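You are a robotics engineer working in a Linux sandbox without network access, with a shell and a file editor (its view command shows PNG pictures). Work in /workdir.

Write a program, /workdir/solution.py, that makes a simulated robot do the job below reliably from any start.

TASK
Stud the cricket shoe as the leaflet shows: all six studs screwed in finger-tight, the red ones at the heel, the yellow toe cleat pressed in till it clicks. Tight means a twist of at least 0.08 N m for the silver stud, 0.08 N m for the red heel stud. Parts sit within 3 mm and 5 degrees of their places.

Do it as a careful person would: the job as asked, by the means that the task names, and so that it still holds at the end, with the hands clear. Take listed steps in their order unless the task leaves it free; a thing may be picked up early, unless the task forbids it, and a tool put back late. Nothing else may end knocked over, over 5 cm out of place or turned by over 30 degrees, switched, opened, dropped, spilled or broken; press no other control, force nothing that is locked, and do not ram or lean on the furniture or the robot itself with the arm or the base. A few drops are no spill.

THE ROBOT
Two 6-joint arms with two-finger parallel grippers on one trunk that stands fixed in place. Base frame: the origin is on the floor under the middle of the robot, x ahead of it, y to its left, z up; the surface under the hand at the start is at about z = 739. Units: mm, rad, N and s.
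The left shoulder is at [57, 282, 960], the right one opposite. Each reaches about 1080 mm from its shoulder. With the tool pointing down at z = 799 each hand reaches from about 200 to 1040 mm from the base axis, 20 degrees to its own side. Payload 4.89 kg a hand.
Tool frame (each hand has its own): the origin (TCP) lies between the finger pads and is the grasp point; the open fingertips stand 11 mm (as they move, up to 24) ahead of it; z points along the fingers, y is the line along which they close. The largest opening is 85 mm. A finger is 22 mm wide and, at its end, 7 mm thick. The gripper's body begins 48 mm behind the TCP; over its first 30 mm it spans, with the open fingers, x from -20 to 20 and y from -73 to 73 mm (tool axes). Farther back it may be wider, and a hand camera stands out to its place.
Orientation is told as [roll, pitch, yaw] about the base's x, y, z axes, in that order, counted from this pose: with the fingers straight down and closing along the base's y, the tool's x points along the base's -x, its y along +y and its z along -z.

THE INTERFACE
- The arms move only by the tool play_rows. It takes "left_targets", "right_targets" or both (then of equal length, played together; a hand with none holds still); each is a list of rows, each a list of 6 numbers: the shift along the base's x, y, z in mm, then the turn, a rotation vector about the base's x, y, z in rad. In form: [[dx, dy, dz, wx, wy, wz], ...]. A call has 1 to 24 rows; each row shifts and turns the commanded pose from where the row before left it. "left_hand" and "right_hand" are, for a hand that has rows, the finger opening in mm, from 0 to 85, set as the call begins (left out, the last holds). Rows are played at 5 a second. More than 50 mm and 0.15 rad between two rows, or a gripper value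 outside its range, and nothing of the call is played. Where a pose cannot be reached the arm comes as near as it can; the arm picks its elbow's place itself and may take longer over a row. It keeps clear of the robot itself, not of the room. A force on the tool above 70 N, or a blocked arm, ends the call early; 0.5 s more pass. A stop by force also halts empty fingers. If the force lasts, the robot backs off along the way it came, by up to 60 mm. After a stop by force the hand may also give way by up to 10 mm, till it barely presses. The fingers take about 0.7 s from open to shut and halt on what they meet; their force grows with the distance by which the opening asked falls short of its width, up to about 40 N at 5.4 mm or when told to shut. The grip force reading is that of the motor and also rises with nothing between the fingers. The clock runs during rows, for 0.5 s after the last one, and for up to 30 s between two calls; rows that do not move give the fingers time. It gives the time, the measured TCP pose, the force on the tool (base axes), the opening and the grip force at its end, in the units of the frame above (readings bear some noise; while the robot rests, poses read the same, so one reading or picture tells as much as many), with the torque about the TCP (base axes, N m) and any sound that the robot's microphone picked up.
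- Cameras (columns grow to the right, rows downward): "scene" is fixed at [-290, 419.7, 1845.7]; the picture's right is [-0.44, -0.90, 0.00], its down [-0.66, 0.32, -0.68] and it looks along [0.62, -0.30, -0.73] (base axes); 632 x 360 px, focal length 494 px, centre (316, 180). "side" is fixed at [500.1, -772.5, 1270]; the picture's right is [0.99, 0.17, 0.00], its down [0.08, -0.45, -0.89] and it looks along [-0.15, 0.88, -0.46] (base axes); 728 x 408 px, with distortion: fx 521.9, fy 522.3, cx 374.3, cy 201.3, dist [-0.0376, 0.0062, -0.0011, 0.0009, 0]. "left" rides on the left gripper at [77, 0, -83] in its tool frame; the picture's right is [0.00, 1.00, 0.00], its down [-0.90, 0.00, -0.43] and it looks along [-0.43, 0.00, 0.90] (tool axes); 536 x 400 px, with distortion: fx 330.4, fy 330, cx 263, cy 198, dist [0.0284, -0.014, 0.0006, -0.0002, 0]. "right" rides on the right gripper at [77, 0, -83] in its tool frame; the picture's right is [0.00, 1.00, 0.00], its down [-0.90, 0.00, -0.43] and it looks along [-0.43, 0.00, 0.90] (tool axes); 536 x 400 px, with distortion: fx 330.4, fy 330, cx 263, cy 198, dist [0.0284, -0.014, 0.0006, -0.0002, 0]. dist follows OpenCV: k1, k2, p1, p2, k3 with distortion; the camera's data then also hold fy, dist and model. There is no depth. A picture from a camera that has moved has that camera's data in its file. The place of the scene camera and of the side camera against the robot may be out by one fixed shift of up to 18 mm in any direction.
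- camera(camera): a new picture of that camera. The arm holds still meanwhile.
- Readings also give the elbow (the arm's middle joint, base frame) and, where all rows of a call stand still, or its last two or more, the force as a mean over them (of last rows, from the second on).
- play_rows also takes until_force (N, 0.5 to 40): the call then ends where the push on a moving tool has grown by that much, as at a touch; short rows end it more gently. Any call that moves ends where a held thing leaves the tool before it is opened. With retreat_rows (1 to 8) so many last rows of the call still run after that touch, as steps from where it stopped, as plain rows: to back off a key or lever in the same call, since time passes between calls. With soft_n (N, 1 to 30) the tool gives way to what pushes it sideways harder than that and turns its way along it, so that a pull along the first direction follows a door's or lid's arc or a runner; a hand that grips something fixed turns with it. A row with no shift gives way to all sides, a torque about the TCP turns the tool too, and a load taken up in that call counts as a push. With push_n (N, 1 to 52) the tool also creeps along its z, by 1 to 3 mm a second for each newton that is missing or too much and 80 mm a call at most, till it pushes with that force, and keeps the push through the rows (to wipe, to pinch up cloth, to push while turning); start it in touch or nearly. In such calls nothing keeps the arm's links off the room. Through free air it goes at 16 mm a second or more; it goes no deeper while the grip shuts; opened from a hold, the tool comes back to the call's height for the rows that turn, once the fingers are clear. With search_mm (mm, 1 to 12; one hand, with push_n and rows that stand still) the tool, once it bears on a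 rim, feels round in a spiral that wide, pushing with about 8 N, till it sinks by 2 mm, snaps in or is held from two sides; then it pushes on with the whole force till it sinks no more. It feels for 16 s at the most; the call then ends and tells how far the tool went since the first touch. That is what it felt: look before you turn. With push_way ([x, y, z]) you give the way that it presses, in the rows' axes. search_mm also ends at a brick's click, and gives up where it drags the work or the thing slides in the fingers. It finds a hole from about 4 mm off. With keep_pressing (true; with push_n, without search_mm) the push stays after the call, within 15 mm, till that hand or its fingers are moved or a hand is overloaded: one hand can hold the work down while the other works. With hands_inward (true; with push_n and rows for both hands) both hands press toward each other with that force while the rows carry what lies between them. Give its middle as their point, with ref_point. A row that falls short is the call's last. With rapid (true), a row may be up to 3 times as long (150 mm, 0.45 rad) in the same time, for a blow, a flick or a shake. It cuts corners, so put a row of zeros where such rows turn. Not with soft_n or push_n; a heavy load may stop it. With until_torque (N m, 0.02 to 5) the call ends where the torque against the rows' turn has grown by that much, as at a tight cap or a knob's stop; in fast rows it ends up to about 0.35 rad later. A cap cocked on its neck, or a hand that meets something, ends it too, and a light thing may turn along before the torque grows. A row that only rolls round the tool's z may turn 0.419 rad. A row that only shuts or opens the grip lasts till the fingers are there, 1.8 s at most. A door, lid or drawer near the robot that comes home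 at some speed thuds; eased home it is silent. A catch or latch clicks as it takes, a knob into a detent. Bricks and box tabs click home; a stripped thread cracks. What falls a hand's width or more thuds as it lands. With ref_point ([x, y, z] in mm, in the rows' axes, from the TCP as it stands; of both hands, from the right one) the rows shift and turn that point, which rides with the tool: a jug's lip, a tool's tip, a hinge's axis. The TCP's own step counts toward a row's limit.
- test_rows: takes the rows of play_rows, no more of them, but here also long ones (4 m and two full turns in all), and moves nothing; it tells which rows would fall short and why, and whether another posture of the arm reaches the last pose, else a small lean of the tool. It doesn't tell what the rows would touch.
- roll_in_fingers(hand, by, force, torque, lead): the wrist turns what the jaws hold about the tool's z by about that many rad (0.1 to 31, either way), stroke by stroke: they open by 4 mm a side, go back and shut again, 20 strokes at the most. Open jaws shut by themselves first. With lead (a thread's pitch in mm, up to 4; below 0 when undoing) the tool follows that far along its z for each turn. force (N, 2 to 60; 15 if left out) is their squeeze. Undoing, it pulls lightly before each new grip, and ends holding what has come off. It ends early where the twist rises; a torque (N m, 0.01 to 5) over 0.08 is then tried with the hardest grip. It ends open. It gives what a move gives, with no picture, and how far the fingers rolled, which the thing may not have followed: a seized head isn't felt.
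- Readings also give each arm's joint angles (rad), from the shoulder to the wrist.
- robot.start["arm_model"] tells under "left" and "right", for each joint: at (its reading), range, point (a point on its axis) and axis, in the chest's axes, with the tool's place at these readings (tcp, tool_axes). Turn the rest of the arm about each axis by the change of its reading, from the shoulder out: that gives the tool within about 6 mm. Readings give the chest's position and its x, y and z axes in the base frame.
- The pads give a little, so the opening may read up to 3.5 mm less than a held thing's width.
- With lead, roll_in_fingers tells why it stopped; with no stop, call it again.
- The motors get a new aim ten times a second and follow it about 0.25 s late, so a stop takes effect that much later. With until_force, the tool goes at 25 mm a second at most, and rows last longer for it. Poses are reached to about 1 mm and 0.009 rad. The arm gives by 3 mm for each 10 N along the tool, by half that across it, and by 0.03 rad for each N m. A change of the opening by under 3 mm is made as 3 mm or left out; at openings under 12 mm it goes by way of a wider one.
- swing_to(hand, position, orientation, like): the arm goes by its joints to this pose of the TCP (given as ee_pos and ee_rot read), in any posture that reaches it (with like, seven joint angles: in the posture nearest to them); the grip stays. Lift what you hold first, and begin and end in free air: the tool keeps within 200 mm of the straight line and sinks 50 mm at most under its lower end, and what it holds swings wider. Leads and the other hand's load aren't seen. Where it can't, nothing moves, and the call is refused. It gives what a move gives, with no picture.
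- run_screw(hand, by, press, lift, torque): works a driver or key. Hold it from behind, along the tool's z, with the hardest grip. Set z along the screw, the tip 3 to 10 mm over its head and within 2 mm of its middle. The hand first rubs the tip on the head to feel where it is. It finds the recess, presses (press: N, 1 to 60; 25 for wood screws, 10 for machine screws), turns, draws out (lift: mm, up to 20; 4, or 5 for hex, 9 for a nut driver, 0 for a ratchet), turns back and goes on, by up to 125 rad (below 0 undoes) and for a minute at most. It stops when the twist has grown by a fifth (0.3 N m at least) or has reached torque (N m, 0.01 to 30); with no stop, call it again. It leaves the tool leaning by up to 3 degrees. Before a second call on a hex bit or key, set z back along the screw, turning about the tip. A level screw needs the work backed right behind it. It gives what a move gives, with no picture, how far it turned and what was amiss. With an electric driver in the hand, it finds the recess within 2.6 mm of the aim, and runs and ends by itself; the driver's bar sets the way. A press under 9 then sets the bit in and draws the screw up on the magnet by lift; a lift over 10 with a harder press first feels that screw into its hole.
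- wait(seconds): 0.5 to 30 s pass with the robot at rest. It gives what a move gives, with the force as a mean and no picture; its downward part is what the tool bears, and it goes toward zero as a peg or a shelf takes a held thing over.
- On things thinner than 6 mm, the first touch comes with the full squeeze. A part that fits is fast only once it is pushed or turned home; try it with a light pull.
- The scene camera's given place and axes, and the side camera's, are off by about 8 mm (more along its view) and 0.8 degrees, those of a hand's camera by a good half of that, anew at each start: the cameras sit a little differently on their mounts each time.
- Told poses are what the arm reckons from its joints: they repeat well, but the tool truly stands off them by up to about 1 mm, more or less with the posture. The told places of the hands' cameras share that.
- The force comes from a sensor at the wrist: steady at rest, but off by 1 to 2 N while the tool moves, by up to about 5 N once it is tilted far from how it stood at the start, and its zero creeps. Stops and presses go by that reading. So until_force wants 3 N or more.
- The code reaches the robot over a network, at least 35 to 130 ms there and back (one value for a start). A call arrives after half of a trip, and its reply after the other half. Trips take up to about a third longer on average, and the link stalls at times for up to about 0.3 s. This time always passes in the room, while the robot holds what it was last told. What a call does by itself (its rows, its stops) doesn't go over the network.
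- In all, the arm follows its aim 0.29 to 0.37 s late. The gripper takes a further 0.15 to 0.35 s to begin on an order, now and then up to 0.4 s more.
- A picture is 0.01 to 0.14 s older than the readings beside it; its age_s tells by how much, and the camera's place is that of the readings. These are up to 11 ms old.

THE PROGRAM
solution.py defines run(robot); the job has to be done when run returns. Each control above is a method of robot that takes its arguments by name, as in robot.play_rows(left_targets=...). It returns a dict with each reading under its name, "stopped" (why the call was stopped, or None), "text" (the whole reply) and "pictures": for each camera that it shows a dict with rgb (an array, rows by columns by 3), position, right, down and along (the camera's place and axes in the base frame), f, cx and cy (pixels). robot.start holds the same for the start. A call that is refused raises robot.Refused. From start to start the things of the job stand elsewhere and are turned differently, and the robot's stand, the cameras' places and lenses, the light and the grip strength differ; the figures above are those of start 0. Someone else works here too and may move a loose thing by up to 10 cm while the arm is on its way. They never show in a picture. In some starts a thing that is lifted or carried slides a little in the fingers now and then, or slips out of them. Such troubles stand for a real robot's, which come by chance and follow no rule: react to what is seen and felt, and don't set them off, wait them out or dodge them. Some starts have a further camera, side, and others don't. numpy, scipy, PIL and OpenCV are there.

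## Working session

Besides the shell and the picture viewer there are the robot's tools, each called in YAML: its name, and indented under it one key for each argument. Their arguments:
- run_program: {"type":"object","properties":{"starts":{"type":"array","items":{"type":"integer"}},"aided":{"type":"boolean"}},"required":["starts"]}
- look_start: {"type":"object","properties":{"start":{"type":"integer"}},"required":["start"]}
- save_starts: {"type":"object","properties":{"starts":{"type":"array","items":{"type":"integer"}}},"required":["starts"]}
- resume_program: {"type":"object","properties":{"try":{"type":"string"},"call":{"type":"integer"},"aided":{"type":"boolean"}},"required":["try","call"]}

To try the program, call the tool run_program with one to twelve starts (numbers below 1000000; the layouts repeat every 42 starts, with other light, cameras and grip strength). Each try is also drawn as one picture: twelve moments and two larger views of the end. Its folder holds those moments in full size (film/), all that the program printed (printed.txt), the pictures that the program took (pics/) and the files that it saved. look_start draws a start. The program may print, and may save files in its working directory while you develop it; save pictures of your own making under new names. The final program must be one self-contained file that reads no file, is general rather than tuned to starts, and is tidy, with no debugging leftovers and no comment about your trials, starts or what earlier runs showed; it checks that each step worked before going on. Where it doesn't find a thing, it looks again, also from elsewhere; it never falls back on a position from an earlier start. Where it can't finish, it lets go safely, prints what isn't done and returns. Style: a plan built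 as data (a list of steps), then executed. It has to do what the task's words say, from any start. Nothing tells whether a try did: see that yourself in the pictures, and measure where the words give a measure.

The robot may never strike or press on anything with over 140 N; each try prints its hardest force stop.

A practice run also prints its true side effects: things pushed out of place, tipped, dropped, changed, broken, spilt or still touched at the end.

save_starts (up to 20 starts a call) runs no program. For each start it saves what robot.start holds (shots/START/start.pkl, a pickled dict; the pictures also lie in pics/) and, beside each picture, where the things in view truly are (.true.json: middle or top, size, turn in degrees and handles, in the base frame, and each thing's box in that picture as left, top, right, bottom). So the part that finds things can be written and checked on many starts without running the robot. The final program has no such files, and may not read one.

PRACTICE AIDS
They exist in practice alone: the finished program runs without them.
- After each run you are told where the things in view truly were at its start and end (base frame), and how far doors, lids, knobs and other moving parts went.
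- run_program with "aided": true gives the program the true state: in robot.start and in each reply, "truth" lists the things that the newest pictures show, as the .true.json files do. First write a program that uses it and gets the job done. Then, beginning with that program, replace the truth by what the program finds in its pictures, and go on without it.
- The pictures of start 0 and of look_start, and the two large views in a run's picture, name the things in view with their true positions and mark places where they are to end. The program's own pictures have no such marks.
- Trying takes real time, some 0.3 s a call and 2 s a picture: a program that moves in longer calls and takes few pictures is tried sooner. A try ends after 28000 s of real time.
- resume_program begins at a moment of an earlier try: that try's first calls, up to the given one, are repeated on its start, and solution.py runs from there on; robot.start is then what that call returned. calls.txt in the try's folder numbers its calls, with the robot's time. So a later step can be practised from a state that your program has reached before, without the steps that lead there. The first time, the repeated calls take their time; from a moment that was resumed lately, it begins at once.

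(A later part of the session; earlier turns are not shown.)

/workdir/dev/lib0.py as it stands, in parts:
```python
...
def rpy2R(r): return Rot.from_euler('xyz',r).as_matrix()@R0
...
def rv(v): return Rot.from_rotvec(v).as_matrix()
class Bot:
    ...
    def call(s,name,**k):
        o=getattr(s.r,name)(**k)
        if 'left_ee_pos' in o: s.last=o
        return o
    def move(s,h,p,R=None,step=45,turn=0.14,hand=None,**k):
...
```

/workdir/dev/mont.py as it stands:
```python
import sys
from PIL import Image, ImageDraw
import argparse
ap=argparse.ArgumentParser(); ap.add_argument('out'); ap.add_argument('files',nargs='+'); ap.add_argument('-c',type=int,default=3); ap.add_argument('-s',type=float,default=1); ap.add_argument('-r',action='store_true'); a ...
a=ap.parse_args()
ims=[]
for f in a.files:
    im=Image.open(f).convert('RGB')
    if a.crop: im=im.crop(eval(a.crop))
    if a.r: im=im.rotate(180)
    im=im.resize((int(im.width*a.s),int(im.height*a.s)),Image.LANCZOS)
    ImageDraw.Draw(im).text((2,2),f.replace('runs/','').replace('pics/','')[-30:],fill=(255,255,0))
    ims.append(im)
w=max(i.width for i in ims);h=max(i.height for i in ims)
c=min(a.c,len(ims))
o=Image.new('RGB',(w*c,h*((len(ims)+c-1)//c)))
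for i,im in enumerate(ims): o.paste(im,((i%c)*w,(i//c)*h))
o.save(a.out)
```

run_program:
  starts: [0,25]
  aided: true

```text
start 0: the program ran to its end; ended at 49 s after 40 calls; force stops 0; side effects: none; picture: runs/005_start0/film.png
truly, at the start (base frame, mm): silver stud middle [314.0, 106.0, 749.0], turned 20.0 degrees; silver stud middle [422.0, -49.0, 749.0], turned -107.0 degrees; silver stud middle [331.0, -182.0, 749.0], turned -40.0 degrees; silver stud middle [449.0, -242.0, 749.0], turned 22.0 degrees; red heel stud middle [434.0, 59.0, 747.0], turned -39.0 degrees; red heel stud middle [456.0, -185.0, 747.0], turned 73.0 degrees; yellow toe cleat middle [451.0, 18.0, 746.0], turned -40.0 degrees; long air duct middle [565.0, 345.0, 799.0], turned -82.0 degrees; short air duct middle [571.0, 275.0, 772.0], turned -82.0 degrees; orange nozzle middle [438.0, 340.0, 783.0], turned -87.0 degrees; boot warmer leaflet middle [749.0, 531.0, 872.0], turned -85.0 degrees; stud leaflet middle [770.0, 27.0, 872.0], turned -72.0 degrees; orange nozzle middle [399.0, 261.0, 783.0], turned -87.0 degrees; long stud block middle [391.0, -161.0, 748.0], turned -85.0 degrees; black riser middle [478.0, -365.0, 760.0], turned -81.0 degrees; dark side brush middle [601.0, -390.0, 755.0], turned -85.0 degrees
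truly, at the end (base frame, mm): silver stud middle [314.0, 106.0, 749.0], turned 20.0 degrees; silver stud middle [422.0, -49.0, 749.0], turned -107.0 degrees; silver stud middle [331.0, -182.0, 749.0], turned -40.0 degrees; silver stud middle [449.0, -242.0, 749.0], turned 22.0 degrees; red heel stud middle [434.0, 59.0, 747.0], turned -39.0 degrees; red heel stud middle [456.0, -185.0, 747.0], turned 73.0 degrees; yellow toe cleat middle [451.0, 18.0, 746.0], turned -40.0 degrees; stud leaflet middle [770.0, 27.0, 872.0], turned -72.0 degrees; long stud block middle [391.0, -161.0, 748.0], turned -85.0 degrees; short stud block middle [372.0, 68.0, 748.0], turned -85.0 degrees; orange nozzle middle [438.0, 340.0, 783.0], turned -87.0 degrees; long air duct middle [565.0, 345.0, 799.0], turned -82.0 degrees; short air duct middle [571.0, 275.0, 772.0], turned -82.0 degrees; boot warmer base middle [496.0, 510.0, 767.0], turned -85.0 degrees; filter hood middle [336.0, 436.0, 749.0], turned -85.0 degrees; orange nozzle middle [399.0, 261.0, 783.0], turned -87.0 degrees
(array([0.34636576, 0.67364147, 0.84709996, 1.10387264, 1.425689  ,
       0.3156231 ]), np.float64(72.07019489304162))
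(array([0.45298165, 0.2517364 , 1.47712698, 1.72886338, 1.57079633,
       0.45298165]), np.float64(212.47207962860728))
(array([0.61272895, 0.0257099 , 1.92045974, 2.27916881, 1.79666731,
       0.57461252]), np.float64(347.8083452590444))
(array([0.13878736, 0.23025964, 1.57391096, 1.66401451, 1.14725805,
       0.14927977]), np.float64(239.72085901954517))
(array([0.60702198, 0.73015388, 0.76239417, 1.1012505 , 1.78796839,
       0.60955316]), np.float64(58.54493284340515))
(array([ 0.68515091,  0.61156226,  0.85206171,  1.17382364,  1.90667643,
       -0.83538055]), np.float64(72.9040270149012))
(array([ 0.41796455,  0.22073361,  1.39194554,  1.61267914,  1.57079633,
       -1.15203545]), np.float64(189.652501029394))
(array([ 0.70713541,  0.11552403,  1.74961081,  2.09572503,  1.94894429,
       -2.13717958]), np.float64(292.5717203235031))
(array([ 0.61947688,  0.79212647,  0.46894882,  0.88605041,  1.8065865 ,
       -0.53558307]), np.float64(22.318922496786968))
(array([0.34179721, 0.7498664 , 0.5341589 , 0.86655008, 1.42754007,
       0.31140257]), np.float64(28.91796669163773))
(array([0.12336357, 0.03472457, 1.71344255, 1.8056616 , 1.13432518,
       1.70611732]), np.float64(281.3505794453607))
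(array([0.47890269, 0.28263117, 1.31332882, 1.59595999, 1.57079633,
       2.04890269]), np.float64(169.59556655552115))
(array([0.35037282, 0.65686667, 1.02868378, 1.26922017, 1.42406753,
       0.3193268 ]), np.float64(105.52092674228732))

start 25: the program ran to its end; ended at 31 s after 22 calls; force stops 0; side effects: none; picture: runs/005_start25/film.png
truly, at the start (base frame, mm): silver stud middle [810.0, 147.0, 754.0], turned 21.0 degrees; silver stud middle [836.0, -114.0, 754.0], turned -156.0 degrees; silver stud middle [960.0, -84.0, 754.0], turned 166.0 degrees; silver stud middle [929.0, -208.0, 754.0], turned -86.0 degrees; red heel stud middle [738.0, -3.0, 752.0], turned -133.0 degrees; red heel stud middle [978.0, -137.0, 752.0], turned -173.0 degrees; yellow toe cleat middle [863.0, 60.0, 752.0], turned 103.0 degrees; orange nozzle middle [656.0, 247.0, 789.0], turned -52.0 degrees; orange nozzle middle [642.0, 333.0, 789.0], turned -52.0 degrees; filter hood middle [504.0, 354.0, 755.0], turned -50.0 degrees
truly, at the end (base frame, mm): silver stud middle [810.0, 147.0, 754.0], turned 21.0 degrees; silver stud middle [836.0, -114.0, 754.0], turned -156.0 degrees; silver stud middle [960.0, -84.0, 754.0], turned 166.0 degrees; silver stud middle [929.0, -208.0, 754.0], turned -86.0 degrees; red heel stud middle [738.0, -3.0, 752.0], turned -133.0 degrees; red heel stud middle [978.0, -137.0, 752.0], turned -173.0 degrees; yellow toe cleat middle [863.0, 60.0, 752.0], turned 103.0 degrees; short stud block middle [744.0, 74.0, 754.0], turned -69.0 degrees; orange nozzle middle [656.0, 247.0, 789.0], turned -52.0 degrees; long stud block middle [893.0, -104.0, 754.0], turned -50.0 degrees; orange nozzle middle [642.0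, 333.0, 789.0], turned -52.0 degrees; filter hood middle [504.0, 354.0, 755.0], turned -50.0 degrees; short air duct middle [788.0, 357.0, 778.0], turned -47.0 degrees; long air duct middle [743.0, 410.0, 805.0], turned -47.0 degrees
```

```bash
cd /workdir; cat >> dev/lib0.py <<'E'

def camR(p): return np.array([p['right'],p['down'],p['along']],float).T
def Kd(p): return np.array([[p['f'],0,p['cx']],[0,p.get('fy',p['f']),p['cy']],[0,0,1.]]),np.array(p.get('dist',[0]*5),float)
def proj(p,X):
    Y=(np.asarray(X,float).reshape(-1,3)-p['position'])@camR(p)
    K,D=Kd(p); return cv2.projectPoints(Y,np.zeros(3),np.zeros(3),K,D)[0].reshape(-1,2)
E
cat > /tmp/t.py <<'E'
exec(open('/workdir/dev/lib0.py').read())
L=pickle.load(open('runs/005_start25/log.pkl','rb'))
out=[]
for i in (0,1,3,4,6,7):
    h,r,p=L[i]; P=np.array(r['right_ee_pos']);R=rpy2R(r['right_ee_rot'])
    ax=R[:,1] if i<6 else R[:,0]
    S=2.4
    u,v=np.meshgrid(np.arange(-125,125,1/S),np.arange(-220,40,1/S))
    X=P+u[...,None]*ax+v[...,None]*R[:,2]
    m=proj(p,X).reshape(*u.shape,2).astype('f4')
    im=cv2.remap(p['rgb'],m[...,0],m[...,1],cv2.INTER_CUBIC); im=(255*(im/255)**.55).astype('u1')
    g=im.copy()
    for a in range(-120,121,20): cv2.line(g,(int((a+125)*S),0),(int((a+125)*S),999),(255,255,0),1); cv2.putText(im,str(a),(int((a+125)*S),12),0,.35,(255,0,0))
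    for a in range(-220,40,20): cv2.line(g,(0,int((a+220)*S)),(999,int((a+220)*S)),(255,255,0),1); cv2.putText(im,str(a),(0,int((a+220)*S)),0,.35,(255,0,0))
    im=cv2.addWeighted(im,.75,g,.25,0); cv2.putText(im,str(r['right_gripper_width']),(40,40),0,.6,(255,0,0)); out.append(im)
cv2.imwrite('/tmp/v/a.png',np.vstack([np.hstack(out[:3]),np.hstack(out[3:])])[...,::-1])
E
python3 /tmp/t.py; python3 dev/mont.py /tmp/v/b.png $(ls runs/005_start0/pics/*_right.png | tail -n +2 | head -12) -c 4 -s 0.9
```

```text
(no output)
```

View /tmp/v/a.png

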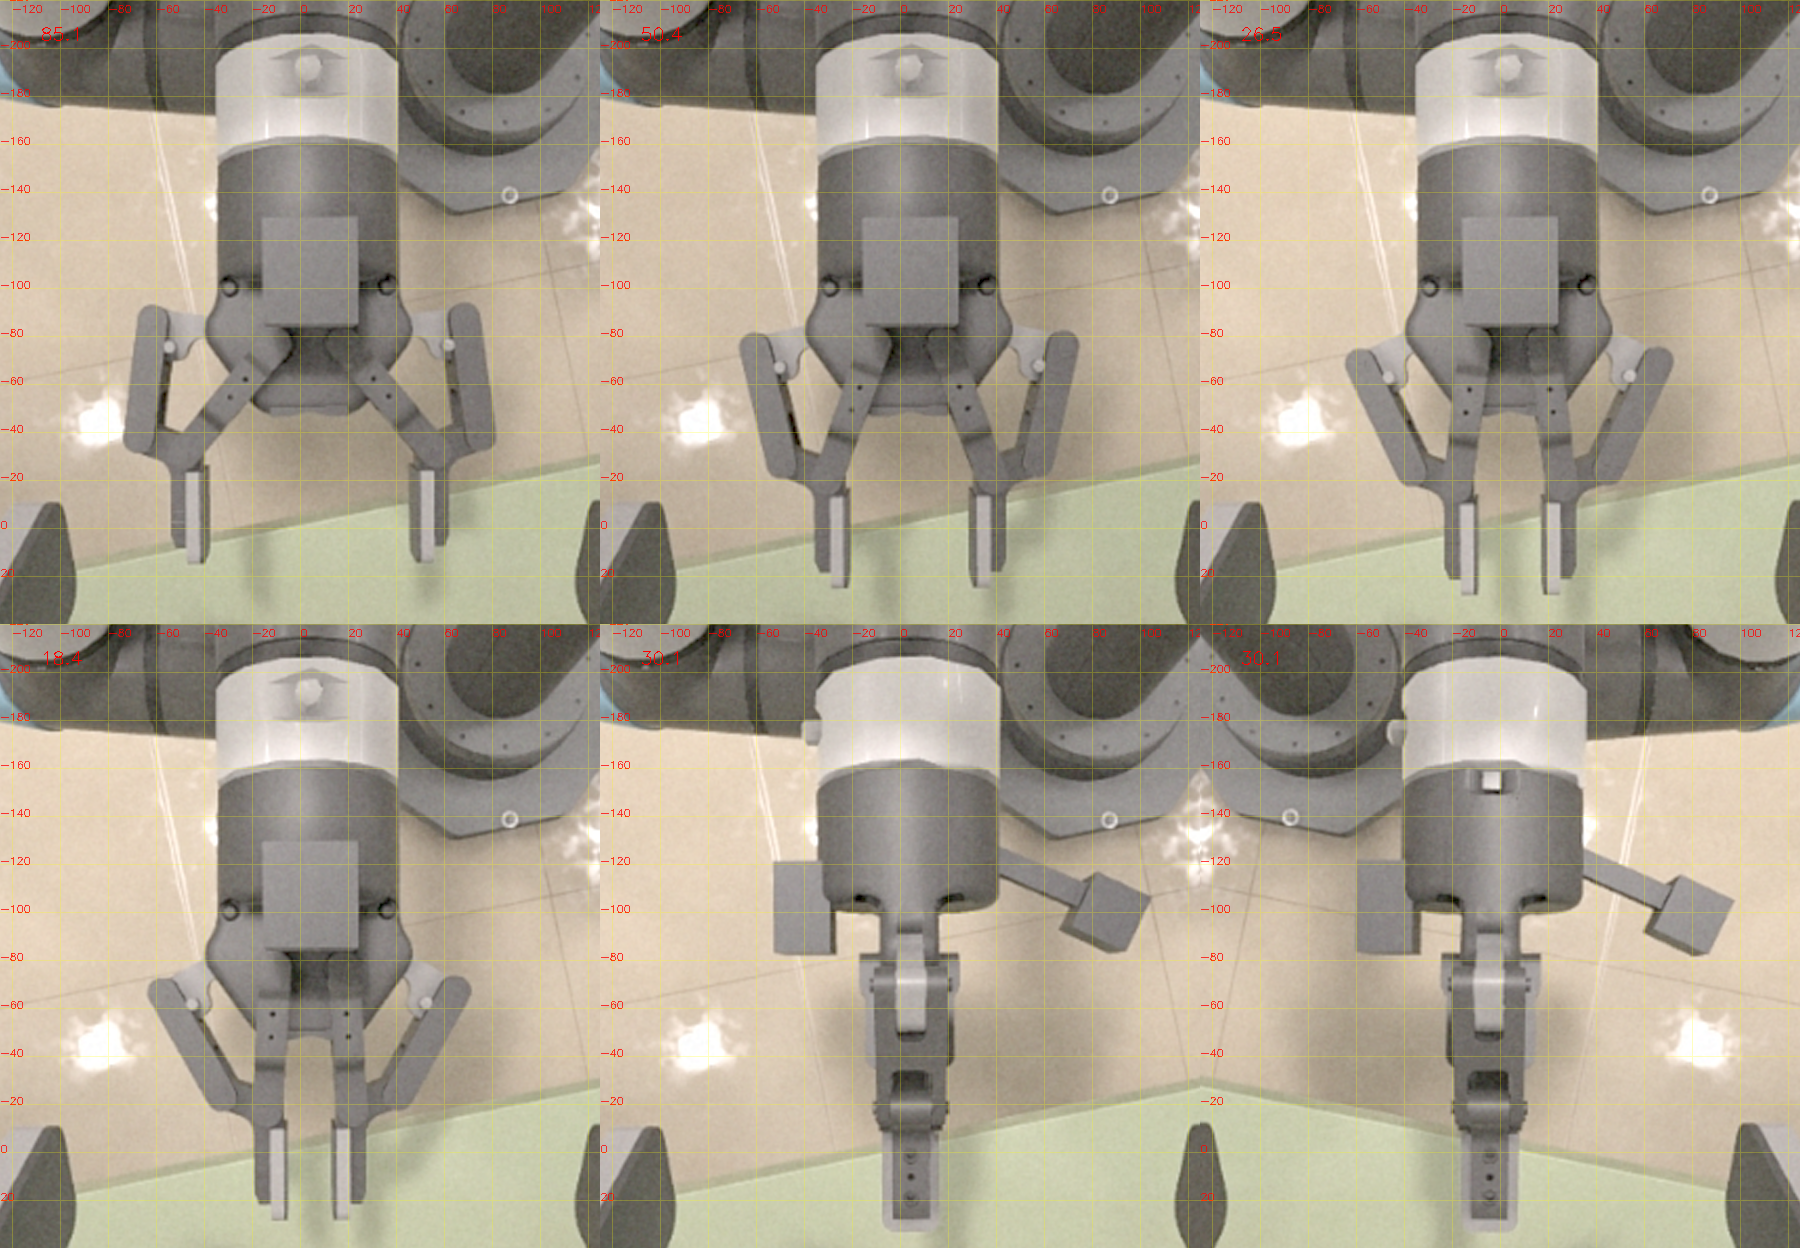

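View /tmp/v/b.png

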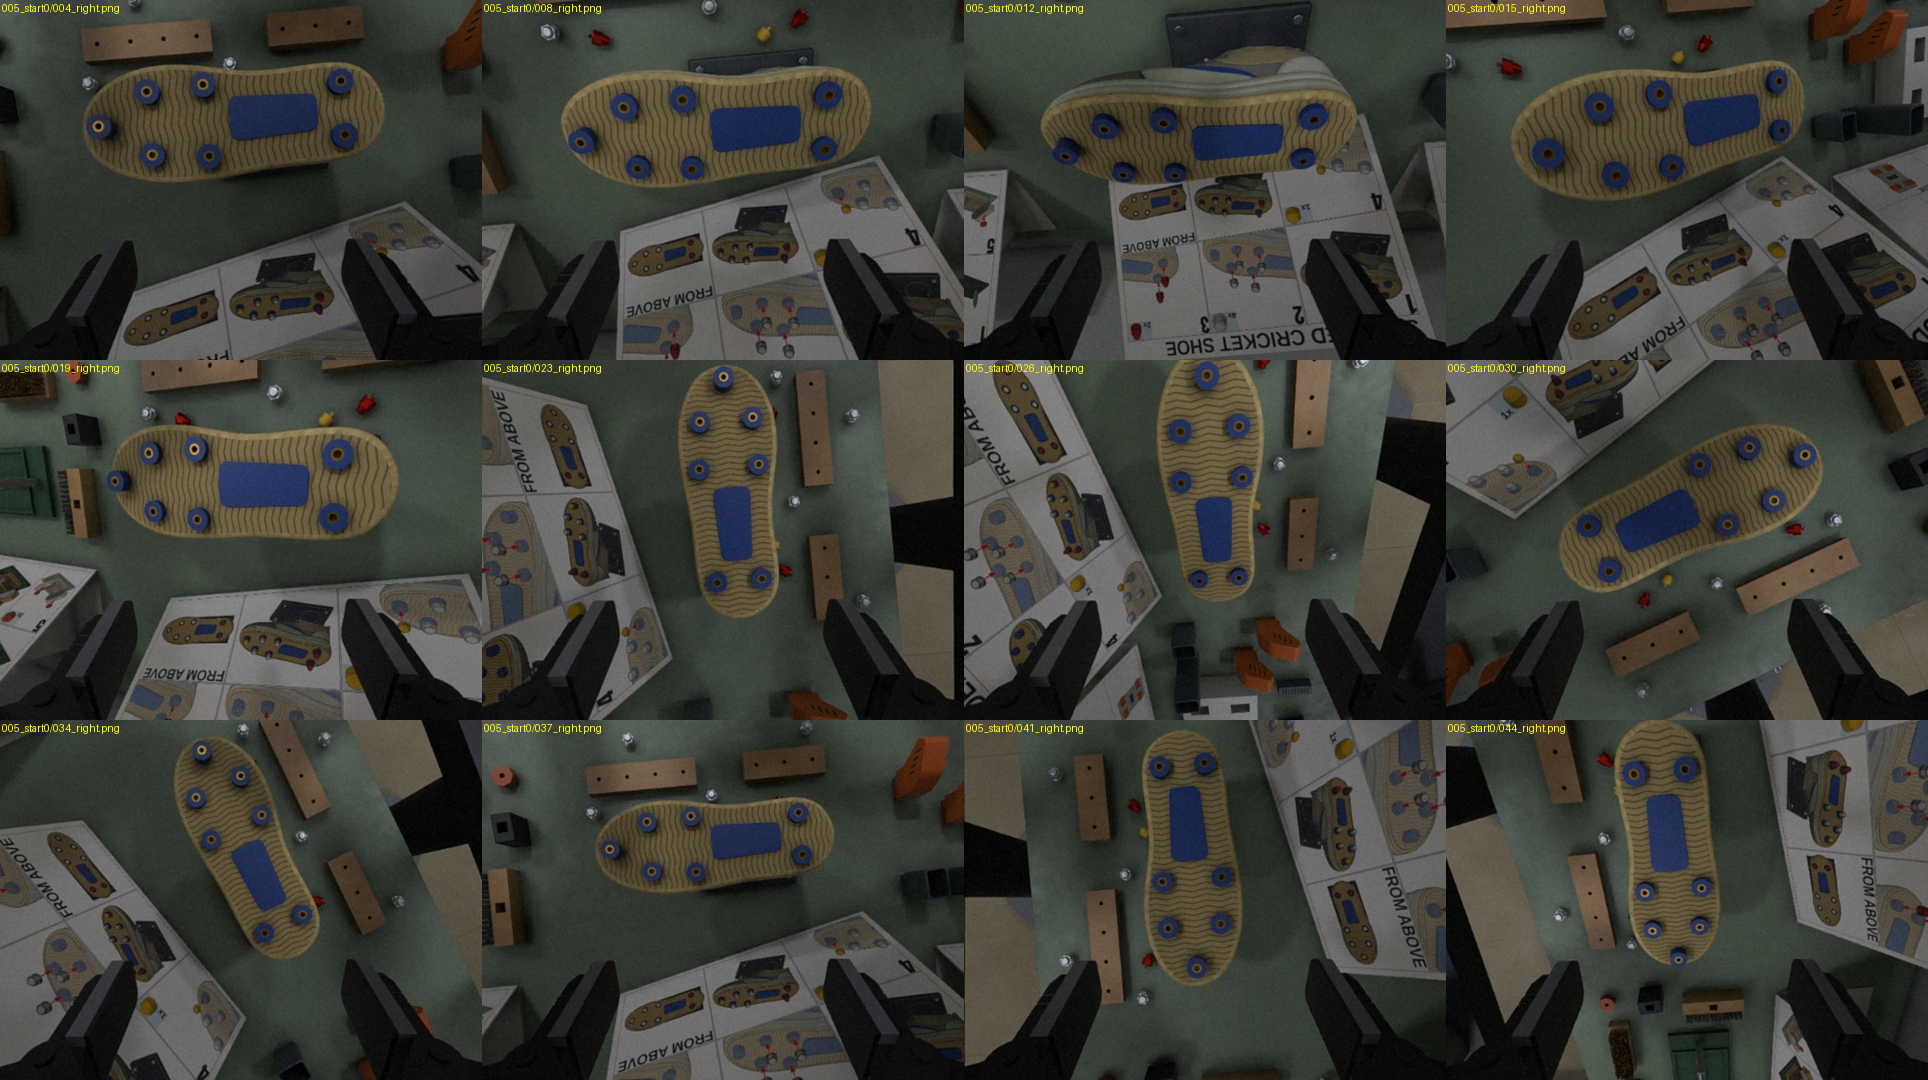

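```bash
cd /workdir; cat > dev/ba0.py <<'E'
exec(open('/workdir/dev/lib0.py').read())
from scipy import ndimage as ndi
from scipy.optimize import least_squares
np.set_printoptions(precision=2,suppress=True,linewidth=160)
L=pickle.load(open('runs/005_start0/log.pkl','rb'))
def holes(p):
    f=cv2.GaussianBlur(p['rgb'].astype('f4'),(0,0),.7)
    b=(f[...,2]-f[...,0])/(f.sum(2)+20)
    m=b>0.14
    fill=ndi.binary_fill_holes(m); lab,n=ndi.label(fill&~m); out=[]
    for i in range(1,n+1):
        k=lab==i
        if 30<k.sum()<600:
            k=ndi.binary_dilation(k,iterations=2); ring=ndi.binary_dilation(k,iterations=1)&~k
            d=f[...,2]-0.45*(f[...,0]+f[...,1])/2; hi=np.median(d[ring])
            w=np.clip((hi*.8-d)/(hi*.6),0,1)*k
            y,x=ndi.center_of_mass(w); out.append((x,y,w.sum()))
    return np.array(out)
def ray(p,uv):
    K,D=Kd(p); n=cv2.undistortPoints(np.array(uv,float).reshape(-1,1,2),K,D).reshape(-1,2)
    return np.c_[n,np.ones(len(n))]@camR(p).T
def onz(p,uv,z):
    d=ray(p,uv); return p['position']+d*((z-p['position'][2])/d[:,2])[:,None]
H=[holes(p) for _,_,p in L]
X0=onz(L[0][2],H[0][:,:2],880); print(X0)
obs=[]
for i,(h,r,p) in enumerate(L):
    X=onz(p,H[i][:,:2],880)
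    for j,x in enumerate(X):
        d=np.linalg.norm(X0-x,axis=1)
        if d.min()<26: obs.append((i,d.argmin(),H[i][j,:2]))
    R=rpy2R(r['right_ee_rot']); print(len(H[i]),(p['position']-r['right_ee_pos'])@R,np.round(Rot.from_matrix(R.T@camR(p)).as_euler('zyx')*1000,1),r['right_ee_rot'])
def fix(p,c):
    q=dict(p);C=camR(p); q['position']=p['position']+C@c[:3]; C=C@rv(c[3:6]/1000); q['right'],q['down'],q['along']=C.T
    if len(c)>6: q['f']=p['f']+c[6]; q['fy']=p['fy']+c[6]; q['cx']=p['cx']+c[7]; q['cy']=p['cy']+c[8]; q['dist']=p['dist']+np.r_[c[9]/100,0,0,0,0]
    return q
for nc in (10,6):
    def res(v):
        X=v[nc:].reshape(-1,3); P=[fix(p,v[:nc]) for _,_,p in L]
        return np.concatenate([proj(P[i],X[j])[0]-u for i,j,u in obs])
    s=least_squares(res,np.r_[np.zeros(nc),X0.ravel()],loss='soft_l1',f_scale=.5)
    print(len(obs),s.x[:nc],np.std(s.fun)); X=s.x[nc:].reshape(-1,3); print(X)
    print(np.sqrt(np.diag(np.linalg.inv(s.jac.T@s.jac)))[:nc+3]*np.std(s.fun))
e=s.fun.reshape(-1,2)
for i in range(len(L)):
    k=[n for n,o in enumerate(obs) if o[0]==i]; print(i,len(k),e[k].mean(0),e[k].std(0))
pickle.dump((s.x[:6],X),open('/tmp/ba.pkl','wb'))
E
python3 dev/ba0.py
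```

```text
[[ 490.76   56.83  880.  ]
 [ 494.21  -72.17  880.  ]
 [ 500.96 -124.86  880.  ]
 [ 533.68 -169.6   880.  ]
 [ 541.31   61.24  880.  ]
 [ 560.33 -119.61  880.  ]
 [ 561.22  -66.31  880.  ]]
7 [ 76.15  -0.1  -82.64] [1572.4 -444.3   -0.6] [-0.002, 0.44, 0.002]
7 [ 76.2   -0.02 -82.2 ] [1572.  -444.5   -0. ] [0.001, 0.0, 0.0]
7 [ 76.19   0.2  -82.48] [1571.7 -444.9    0.3] [0.0, -0.398, 0.0]
7 [ 76.14  -0.08 -82.29] [1571.4 -444.2   -0.7] [0.4, 0.197, -0.002]
7 [ 76.44   0.35 -82.32] [1572.6 -445.     0.5] [-0.4, 0.199, -0.002]
7 [ 76.29   0.02 -82.46] [1572.4 -444.9   -0.5] [0.003, 0.44, 1.573]
7 [ 76.5    0.02 -82.2 ] [1571.8 -445.5    0.7] [0.0, 0.0, 1.571]
7 [ 76.14   0.02 -82.53] [1571.7 -445.4    0.9] [-0.003, 0.44, 2.792]
7 [ 76.08   0.26 -82.56] [1573.3 -445.7   -0.1] [0.003, 0.44, 1.21]
7 [ 76.45   0.02 -82.27] [1571.8 -443.7    0.5] [-0.003, 0.443, -0.007]
7 [ 76.25   0.08 -82.37] [1572.3 -444.8    0.6] [-0.003, 0.44, -1.567]
7 [ 76.16   0.31 -82.25] [1571.6 -445.2    1.8] [0.004, 0.002, -1.571]
7 [ 76.14  -0.03 -82.68] [1571.7 -444.3   -0.2] [0.0, 0.436, 0.002]
85 [-1.43 -3.95 -3.95  1.61  2.48  0.62  4.47 -0.84 -0.5   0.33] 3.6036437822127514
[[ 496.45   46.53  909.91]
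 [ 499.61  -68.89  910.4 ]
 [ 505.63 -115.88  910.23]
 [ 534.82 -155.9   910.04]
 [ 541.63   50.58  909.56]
 [ 558.67 -111.22  910.21]
 [ 559.46  -63.68  910.32]]
[ 2.73  2.77 15.01 55.31 22.81 43.55 34.19  6.69 20.28 15.65  5.78  9.79  6.37]
85 [-1.52 -3.76 -4.48 -1.16  5.03  1.61] 3.624318638699498
[[ 495.95   47.65  910.65]
 [ 499.06  -69.26  910.82]
 [ 505.14 -116.83  910.77]
 [ 534.66 -157.3   910.79]
 [ 541.7    51.76  910.27]
 [ 558.85 -112.19  910.75]
 [ 559.71  -64.05  910.74]]
[ 2.71  2.5   7.14  7.48 11.14 43.08  3.97  3.07  3.18]
0 7 [-0.07  0.14] [0.07 0.04]
1 7 [ 0.26 -0.11] [0.1  0.06]
2 1 [-11.25  45.94] [0. 0.]
3 7 [-0.16  0.11] [0.06 0.08]
4 7 [0.07 0.22] [0.12 0.04]
5 7 [-0.03 -0.08] [0.07 0.05]
6 7 [0.25 0.09] [0.02 0.09]
7 7 [-0.17  0.01] [0.08 0.12]
8 7 [ 0.05 -0.23] [0.09 0.07]
9 7 [-0.05  0.06] [0.04 0.04]
10 7 [ 0.08 -0.  ] [0.08 0.07]
11 7 [-0.03 -0.07] [0.06 0.11]
12 7 [-0.03 -0.2 ] [0.07 0.06]
```

```bash
cd /workdir; sed -i 's/,880)/,908)/g' dev/ba0.py; cat >> dev/ba0.py <<'E'
# shoe frame
c=X.mean(0); a=X[3]-(X[0]+X[4])/2; a[2]=0; a/=np.linalg.norm(a); F=np.array([a,np.cross([0,0,1],a),[0,0,1]]).T
print(c,np.degrees(np.arctan2(a[1],a[0]))); print((X-c)@F)
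out=[]
for i,z in ((12,0),(9,-10),(2,-162),(9,-154)):
    p=fix(L[i][2],s.x[:6]); S=2.4
    u,v=np.meshgrid(np.arange(-210,180,1/S),np.arange(-200,90,1/S))
    m=proj(p,c+np.stack([u,v,u*0+z],-1)@F.T).reshape(*u.shape,2).astype('f4')
    im=cv2.remap(p['rgb'],m[...,0],m[...,1],cv2.INTER_CUBIC); im=(255*(im/255)**.55).astype('u1'); g=im.copy()
    for a in range(-200,181,20): cv2.line(g,(int((a+210)*S),0),(int((a+210)*S),999),(255,255,0),1); cv2.putText(im,str(a),(int((a+210)*S),12),0,.35,(255,0,0))
    for a in range(-200,90,20): cv2.line(g,(0,int((a+200)*S)),(999,int((a+200)*S)),(255,255,0),1); cv2.putText(im,str(a),(0,int((a+200)*S)),0,.35,(255,0,0))
    out.append(cv2.addWeighted(im,.75,g,.25,0))
cv2.imwrite('/tmp/v/a.png',np.vstack([np.hstack(out[:2]),np.hstack(out[2:])])[...,::-1])
E
python3 dev/ba0.py | tail -n +21
```

```text
91 [-1.49 -3.87 -4.19 -1.24  3.45  0.39  0.09 -0.6  -0.07 -0.56] 0.14365081204979235
[[ 495.89   47.53  910.71]
 [ 499.13  -69.26  910.9 ]
 [ 505.23 -116.81  910.88]
 [ 534.76 -157.28  910.98]
 [ 541.63   51.53  910.65]
 [ 558.91 -112.1   910.84]
 [ 559.71  -63.97  910.79]]
[0.11 0.11 0.59 2.13 0.88 1.34 0.99 0.26 0.79 0.56 0.19 0.32 0.18]
91 [-1.52 -3.77 -4.69 -1.26  5.17  0.95] 0.14725415436357495
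[[ 495.87   47.66  910.75]
 [ 499.06  -69.3   910.92]
 [ 505.17 -116.89  910.87]
 [ 534.73 -157.34  910.94]
 [ 541.66   51.66  910.71]
 [ 558.9  -112.21  910.85]
 [ 559.73  -64.04  910.83]]
[0.11 0.1  0.29 0.3  0.42 1.36 0.13 0.11 0.1 ]
0 7 [-0.1   0.14] [0.07 0.05]
1 7 [ 0.23 -0.04] [0.08 0.07]
2 7 [ 0.14 -0.11] [0.1  0.06]
3 7 [-0.12  0.16] [0.05 0.07]
4 7 [-0.03  0.24] [0.04 0.04]
5 7 [-0.04 -0.11] [0.06 0.07]
6 7 [0.23 0.14] [0.02 0.08]
7 7 [-0.18 -0.01] [0.08 0.08]
8 7 [ 0.03 -0.25] [0.09 0.07]
9 7 [-0.07  0.05] [0.05 0.04]
10 7 [ 0.06 -0.  ] [0.08 0.08]
11 7 [-0.05  0.  ] [0.06 0.04]
12 7 [-0.05 -0.2 ] [0.08 0.05]
[527.87 -60.07 910.84] -85.59062932123369
[[-109.87  -23.63   -0.09]
 [   6.99  -29.44    0.08]
 [  54.91  -27.      0.03]
 [  97.52   -0.64    0.1 ]
 [-110.33   22.34   -0.13]
 [  54.38   26.93    0.01]
 [   6.41   31.45   -0.01]]
```

View /tmp/v/a.png

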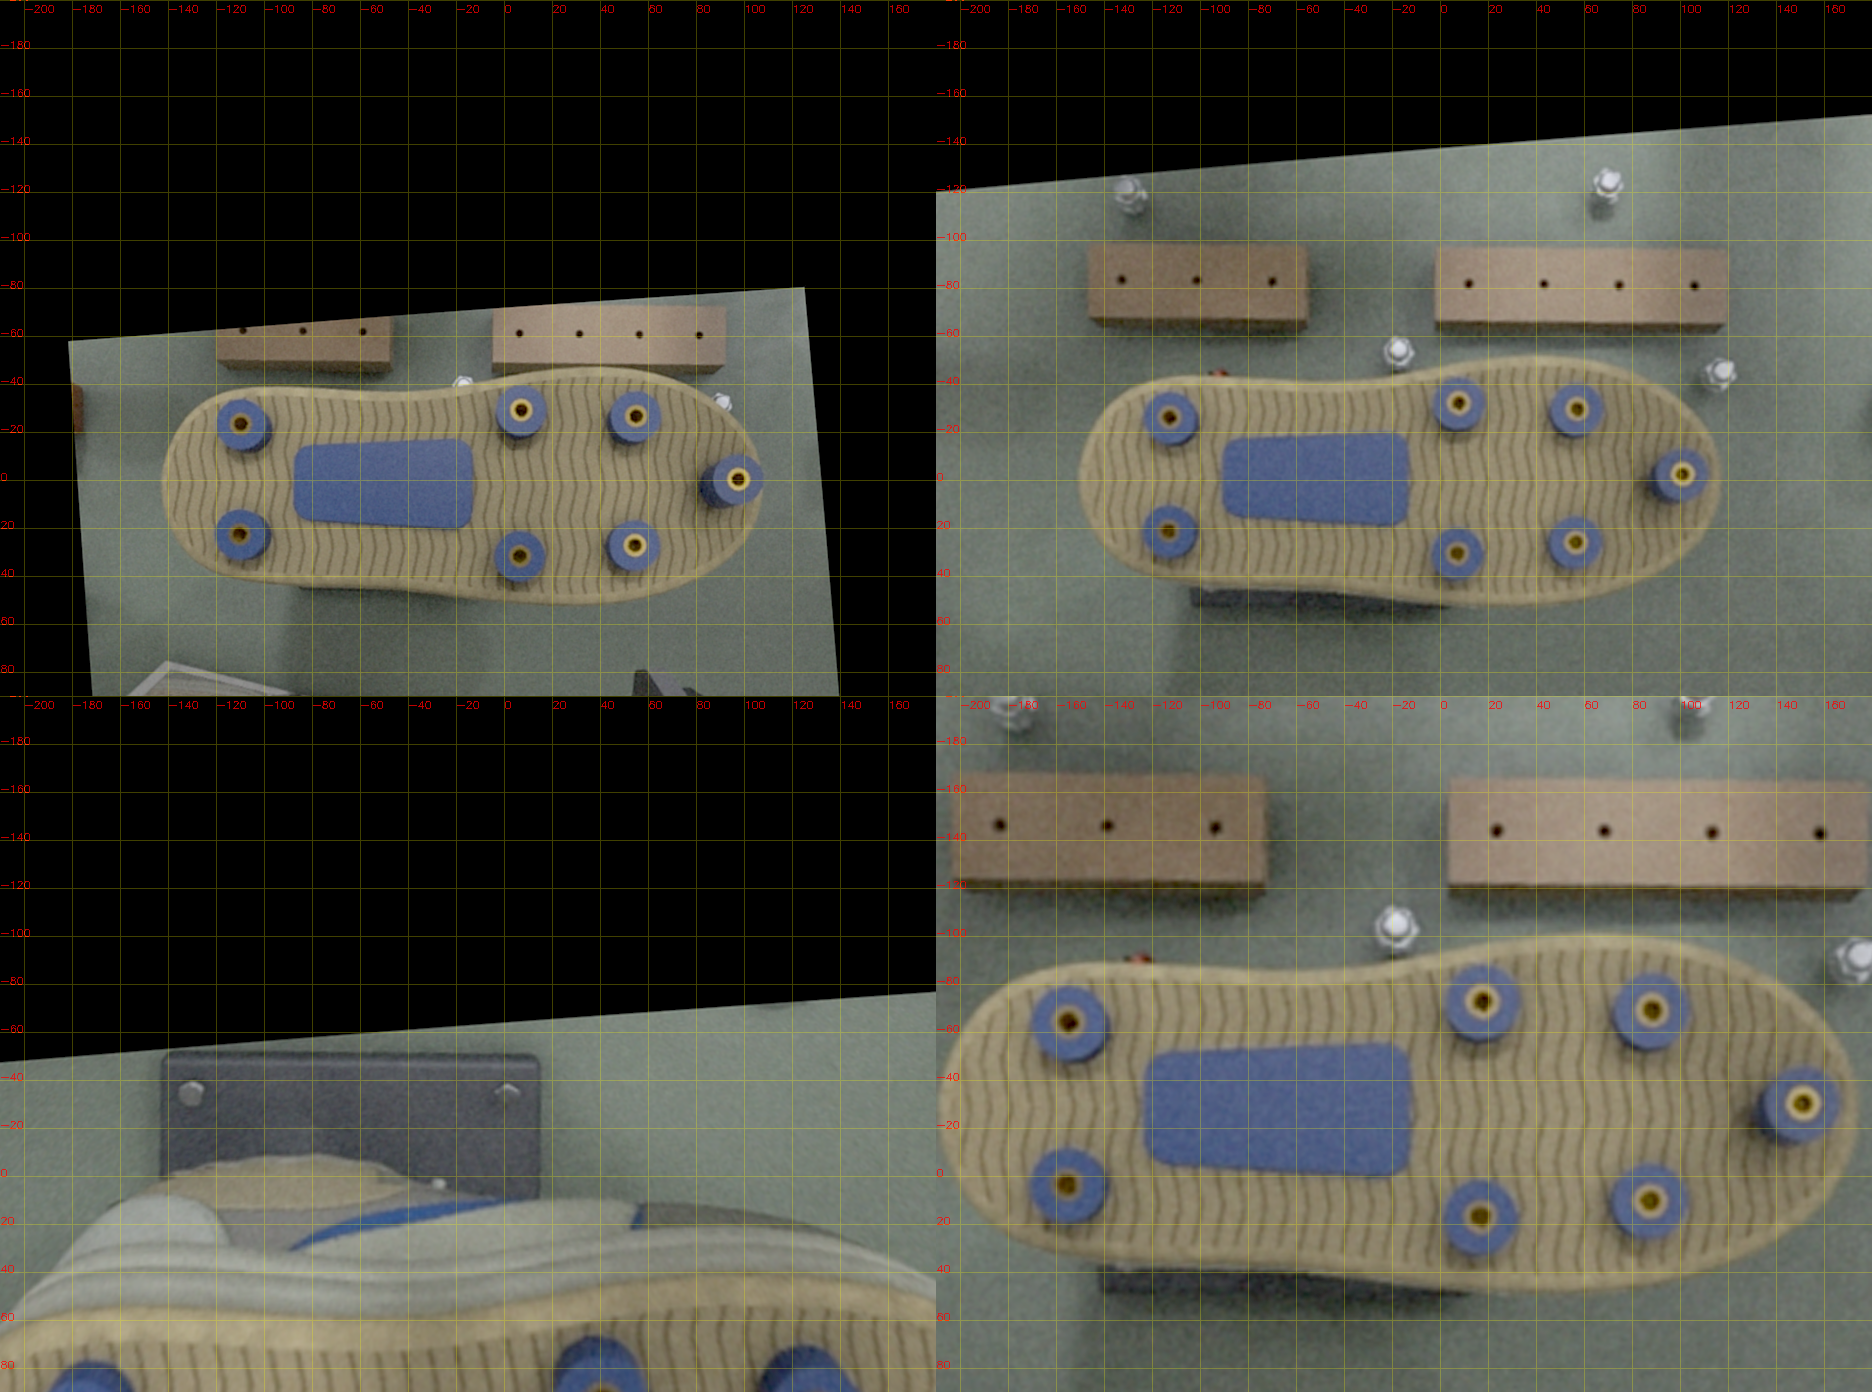

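```bash
cd /workdir; cat >> dev/lib0.py <<'E'

def show(o,h='right',tag=''):
    extra=[l for l in o['text'].split('\n') if not l.startswith(('left_','right_','chest','t:','right joints','left joints'))]
    print(tag,o['t'],o[h+'_ee_pos'],o[h+'_ee_rot'],'F',o[h+'_force'],'T',o[h+'_torque'],'w',o[h+'_gripper_width'],o[h+'_gripper_force'],o['stopped'],extra)
E
cat dev/lib0.py > solution.py; cat >> solution.py <<'E'
def run(robot):
    b=Bot(robot)
    t=robot.start['truth']
    log=[]
    def snap(h,k=None):
        o=b.call('camera',camera=h); log.append((h,{k:v for k,v in b.last.items() if k!='pictures'},o['pictures'][h],o['truth']))
        if k is not None: print('   ',o['truth'][k])
    b.move('left',[450,450,1150])
    if t[0]['centre'][0]>350:
        for k in (2,6,5,3):
            c=np.array(t[k]['centre']); 
            for pit,yaw in ((.44,0),(-.5,0)):
                if k in(5,3) and pit>0: yaw=-1.57
                R=rpy2R([0,pit,yaw]); 
                p=c-R[:,2]*26+[0,0,25]
                b.move('right',p+[0,0,200],R,hand=85); b.move('right',p,R); snap('right'); b.move('right',p+[0,0,200],R)
    else:
        h='right'; R=rpy2R([0,0,0]); c=np.array([331,-182,739+6+24.3])
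        b.move(h,c+[0,0,200],R,hand=30); show(b.move(h,c+[0,0,25],R)); show(b.move(h,c,R)); snap(h,2)
        show(b.call('play_rows',right_targets=[[0]*6],right_hand=0)); snap(h,2)
        b.move(h,c+[0,0,210],R)
        S=np.array([499.06,-69.3,910.9+6+24.3])
        b.move(h,S+[0,0,30],R); show(b.move(h,S+[0,0,3],R)); show(b.move(h,S+[0,0,3],R)); snap(h,2)
        show(b.call('play_rows',right_targets=[[0,0,-1,0,0,0]]*12,until_force=4),tag='touch'); snap(h,2)
        for i in range(3):
            o=b.call('roll_in_fingers',hand=h,by=6.28,lead=1.0,torque=0.12); show(o,tag='roll'); snap(h,2)
        print(o['text'])
        o=b.call('roll_in_fingers',hand=h,by=25,lead=1.0,torque=0.12); show(o,tag='roll'); snap(h,2)
        print(o['text'],o.keys())
        b.move(h,S+[0,0,30]); snap(h,2)
    pickle.dump(log,open('log.pkl','wb'))
E
```

```text
(no output)
```

run_program:
  starts: [0,32]
  aided: true

```text
start 0: the program ran to its end; ended at 170 s after 24 calls; force stops 0; side effects: none; picture: runs/006_start0/film.png
truly, at the start (base frame, mm): silver stud middle [314.0, 106.0, 749.0], turned 20.0 degrees; silver stud middle [422.0, -49.0, 749.0], turned -107.0 degrees; silver stud middle [331.0, -182.0, 749.0], turned -40.0 degrees; silver stud middle [449.0, -242.0, 749.0], turned 22.0 degrees; red heel stud middle [434.0, 59.0, 747.0], turned -39.0 degrees; red heel stud middle [456.0, -185.0, 747.0], turned 73.0 degrees; yellow toe cleat middle [451.0, 18.0, 746.0], turned -40.0 degrees; long air duct middle [565.0, 345.0, 799.0], turned -82.0 degrees; short air duct middle [571.0, 275.0, 772.0], turned -82.0 degrees; orange nozzle middle [438.0, 340.0, 783.0], turned -87.0 degrees; boot warmer leaflet middle [749.0, 531.0, 872.0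], turned -85.0 degrees; stud leaflet middle [770.0, 27.0, 872.0], turned -72.0 degrees; orange nozzle middle [399.0, 261.0, 783.0], turned -87.0 degrees; long stud block middle [391.0, -161.0, 748.0], turned -85.0 degrees; black riser middle [478.0, -365.0, 760.0], turned -81.0 degrees; dark side brush middle [601.0, -390.0, 755.0], turned -85.0 degrees
truly, at the end (base frame, mm): silver stud middle [314.0, 106.0, 749.0], turned 20.0 degrees; silver stud middle [422.0, -49.0, 749.0], turned -107.0 degrees; silver stud middle [499.0, -69.0, 915.0], turned 21.0 degrees; silver stud middle [449.0, -242.0, 749.0], turned 22.0 degrees; red heel stud middle [434.0, 59.0, 747.0], turned -39.0 degrees; red heel stud middle [456.0, -185.0, 747.0], turned 73.0 degrees; yellow toe cleat middle [451.0, 18.0, 746.0], turned -40.0 degrees; long stud block middle [391.0, -161.0, 748.0], turned -85.0 degrees; short stud block middle [372.0, 68.0, 748.0], turned -85.0 degrees; stud leaflet middle [770.0, 27.0, 872.0], turned -72.0 degrees; black riser middle [478.0, -365.0, 760.0], turned -81.0 degrees; orange nozzle middle [438.0, 340.0, 783.0], turned -87.0 degrees; long air duct middle [565.0, 345.0, 799.0], turned -82.0 degrees; boot warmer base middle [496.0, 510.0, 767.0], turned -85.0 degrees; orange nozzle middle [399.0, 261.0, 783.0], turned -87.0 degrees; dark side brush middle [601.0, -390.0, 755.0], turned -85.0 degrees
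0, 'tilt': 0, 'foot_top_z': [908.0, 928.0]}
t: 103.5
left_ee_pos: [450.1, 449.6, 1150.1]
left_ee_rot: [0.0, 0.002, 0.0]
left_force: [0.2, -0.1, 0.2]
left_mean force: [0.2, -0.11, 0.32]
left_torque: [0.01, 0.04, -0.02]
left_gripper_width: 85.3
left_gripper_force: 0.1
left_joint angles: [-0.424, -0.295, 0.0, 1.799, 1.504, 1.573, -0.424]
left_elbow: [-48.9, 362.9, 1366.9]
right_ee_pos: [499.2, -68.9, 942.4]
right_ee_rot: [-0.012, -0.005, 0.011]
right_force: [0.3, 0.1, 0.3]
right_mean force: [0.37, 0.18, 0.16]
right_torque: [-0.05, 0.04, 0.02]
right_gripper_width: 22.4
right_gripper_force: 0.0
right_joint angles: [0.44, 0.244, 0.0, 1.826, 2.07, 1.585, 0.429]
right_elbow: [149.9, -370.0, 1372.0]
chest position: [-0.1, 0.0, 960.0]
chest axes: [[1.0, 0.0, 0.0], [0.0, 1.0, 0.0], [0.0, 0.0, 1.0]]
fingers rolled: 6.283
strokes: 4
roll 168.5 [498.4, -69.3, 940.5] [0.017, -0.009, -2.256] F [0.4, 0.4, 0.2] T [-0.05, 0.06, 0.02] w 22.4 0.0 None ['fingers rolled: 17.977', 'strokes: 7']
    {'name': 'silver stud', 'centre': [499.0, -69.0, 915.0], 'size': [18.0, 18.0, 20.0], 'yaw': 21.0, 'tilt': 0, 'foot_top_z': [906.0, 925.0]}
t: 168.5
left_ee_pos: [450.1, 449.5, 1150.1]
left_ee_rot: [0.0, 0.002, 0.0]
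left_force: [0.1, -0.1, 0.5]
left_mean force: [0.15, 0.0, 0.49]
left_torque: [0.02, 0.02, -0.01]
left_gripper_width: 85.3
left_gripper_force: 0.0
left_joint angles: [-0.424, -0.295, 0.0, 1.799, 1.504, 1.573, -0.424]
left_elbow: [-48.9, 362.9, 1366.9]
right_ee_pos: [498.4, -69.3, 940.5]
right_ee_rot: [0.017, -0.009, -2.256]
right_force: [0.4, 0.4, 0.2]
right_mean force: [0.25, 0.44, 0.07]
right_torque: [-0.05, 0.06, 0.02]
right_gripper_width: 22.4
right_gripper_force: 0.0
right_joint angles: [0.442, 0.246, 0.0, 1.831, 2.075, 1.59, 2.7]
right_elbow: [149.9, -370.0, 1372.0]
chest position: [-0.1, 0.0, 960.0]
chest axes: [[1.0, 0.0, 0.0], [0.0, 1.0, 0.0], [0.0, 0.0, 1.0]]
fingers rolled: 17.977
strokes: 7 dict_keys(['stopped', 'text', 't', 'left_ee_pos', 'left_ee_rot', 'left_force', 'left_mean force', 'left_torque', 'left_gripper_width', 'left_gripper_force', 'left_joint angles', 'left_elbow', 'right_ee_pos', 'right_ee_rot', 'right_force', 'right_mean force', 'right_torque', 'right_gripper_width', 'right_gripper_force', 'right_joint angles', 'right_elbow', 'chest position', 'chest axes', 'fingers rolled', 'strokes', 'truth', 'pictures'])
    {'name': 'silver stud', 'centre': [499.0, -69.0, 915.0], 'size': [18.0, 18.0, 20.0], 'yaw': 21.0, 'tilt': 0, 'foot_top_z': [906.0, 925.0]}

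start 32: the program ran to its end; ended at 52 s after 33 calls; force stops 1, the hardest at 606 N; side effects: none; picture: runs/006_start32/film.png
truly, at the start (base frame, mm): silver stud middle [384.0, 79.0, 750.0], turned 74.0 degrees; silver stud middle [442.0, -166.0, 750.0], turned -112.0 degrees; silver stud middle [287.0, -241.0, 749.0], turned -167.0 degrees; silver stud middle [404.0, -305.0, 750.0], turned -64.0 degrees; red heel stud middle [443.0, -16.0, 748.0], turned -121.0 degrees; red heel stud middle [426.0, -252.0, 748.0], turned -148.0 degrees; yellow toe cleat middle [301.0, -104.0, 748.0], turned 166.0 degrees; long air duct middle [600.0, 242.0, 801.0], turned -89.0 degrees; orange nozzle middle [426.0, 179.0, 784.0], turned -94.0 degrees; orange nozzle middle [473.0, 252.0, 784.0], turned -94.0 degrees; short air duct middle [598.0, 172.0, 773.0], turned -89.0 degrees; stud leaflet middle [741.0, -199.0, 873.0], turned -79.0 degrees; short stud block middle [410.0, -33.0, 749.0], turned -85.0 degrees; boot warmer base middle [551.0, 414.0, 768.0], turned -92.0 degrees
truly, at the end (base frame, mm): silver stud middle [384.0, 79.0, 750.0], turned 74.0 degrees; silver stud middle [442.0, -166.0, 750.0], turned -112.0 degrees; silver stud middle [287.0, -241.0, 749.0], turned -167.0 degrees; silver stud middle [404.0, -305.0, 750.0], turned -64.0 degrees; red heel stud middle [443.0, -16.0, 748.0], turned -121.0 degrees; red heel stud middle [426.0, -252.0, 748.0], turned -148.0 degrees; yellow toe cleat middle [301.0, -104.0, 748.0], turned 166.0 degrees; long stud block middle [329.0, -253.0, 749.0], turned -79.0 degrees; black riser middle [432.0, -452.0, 762.0], turned -88.0 degrees; orange clamp knob middle [341.0, -459.0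, 749.0], turned -92.0 degrees; dark side brush middle [550.0, -491.0, 756.0], turned -92.0 degrees; short stud block middle [410.0, -33.0, 749.0], turned -85.0 degrees; flat tread brush middle [347.0, -590.0, 760.0], turned -94.0 degrees; charcoal filter middle [388.0, 480.0, 765.0], turned -88.0 degrees; boot warmer base middle [551.0, 414.0, 768.0], turned -92.0 degrees; stud leaflet middle [741.0, -199.0, 873.0], turned -79.0 degrees
stopped stopped in row 5 (right hand): the force on the tool passed its limit at 606 N (the readings are from after the stop); the commanded pose is now the measured one
```

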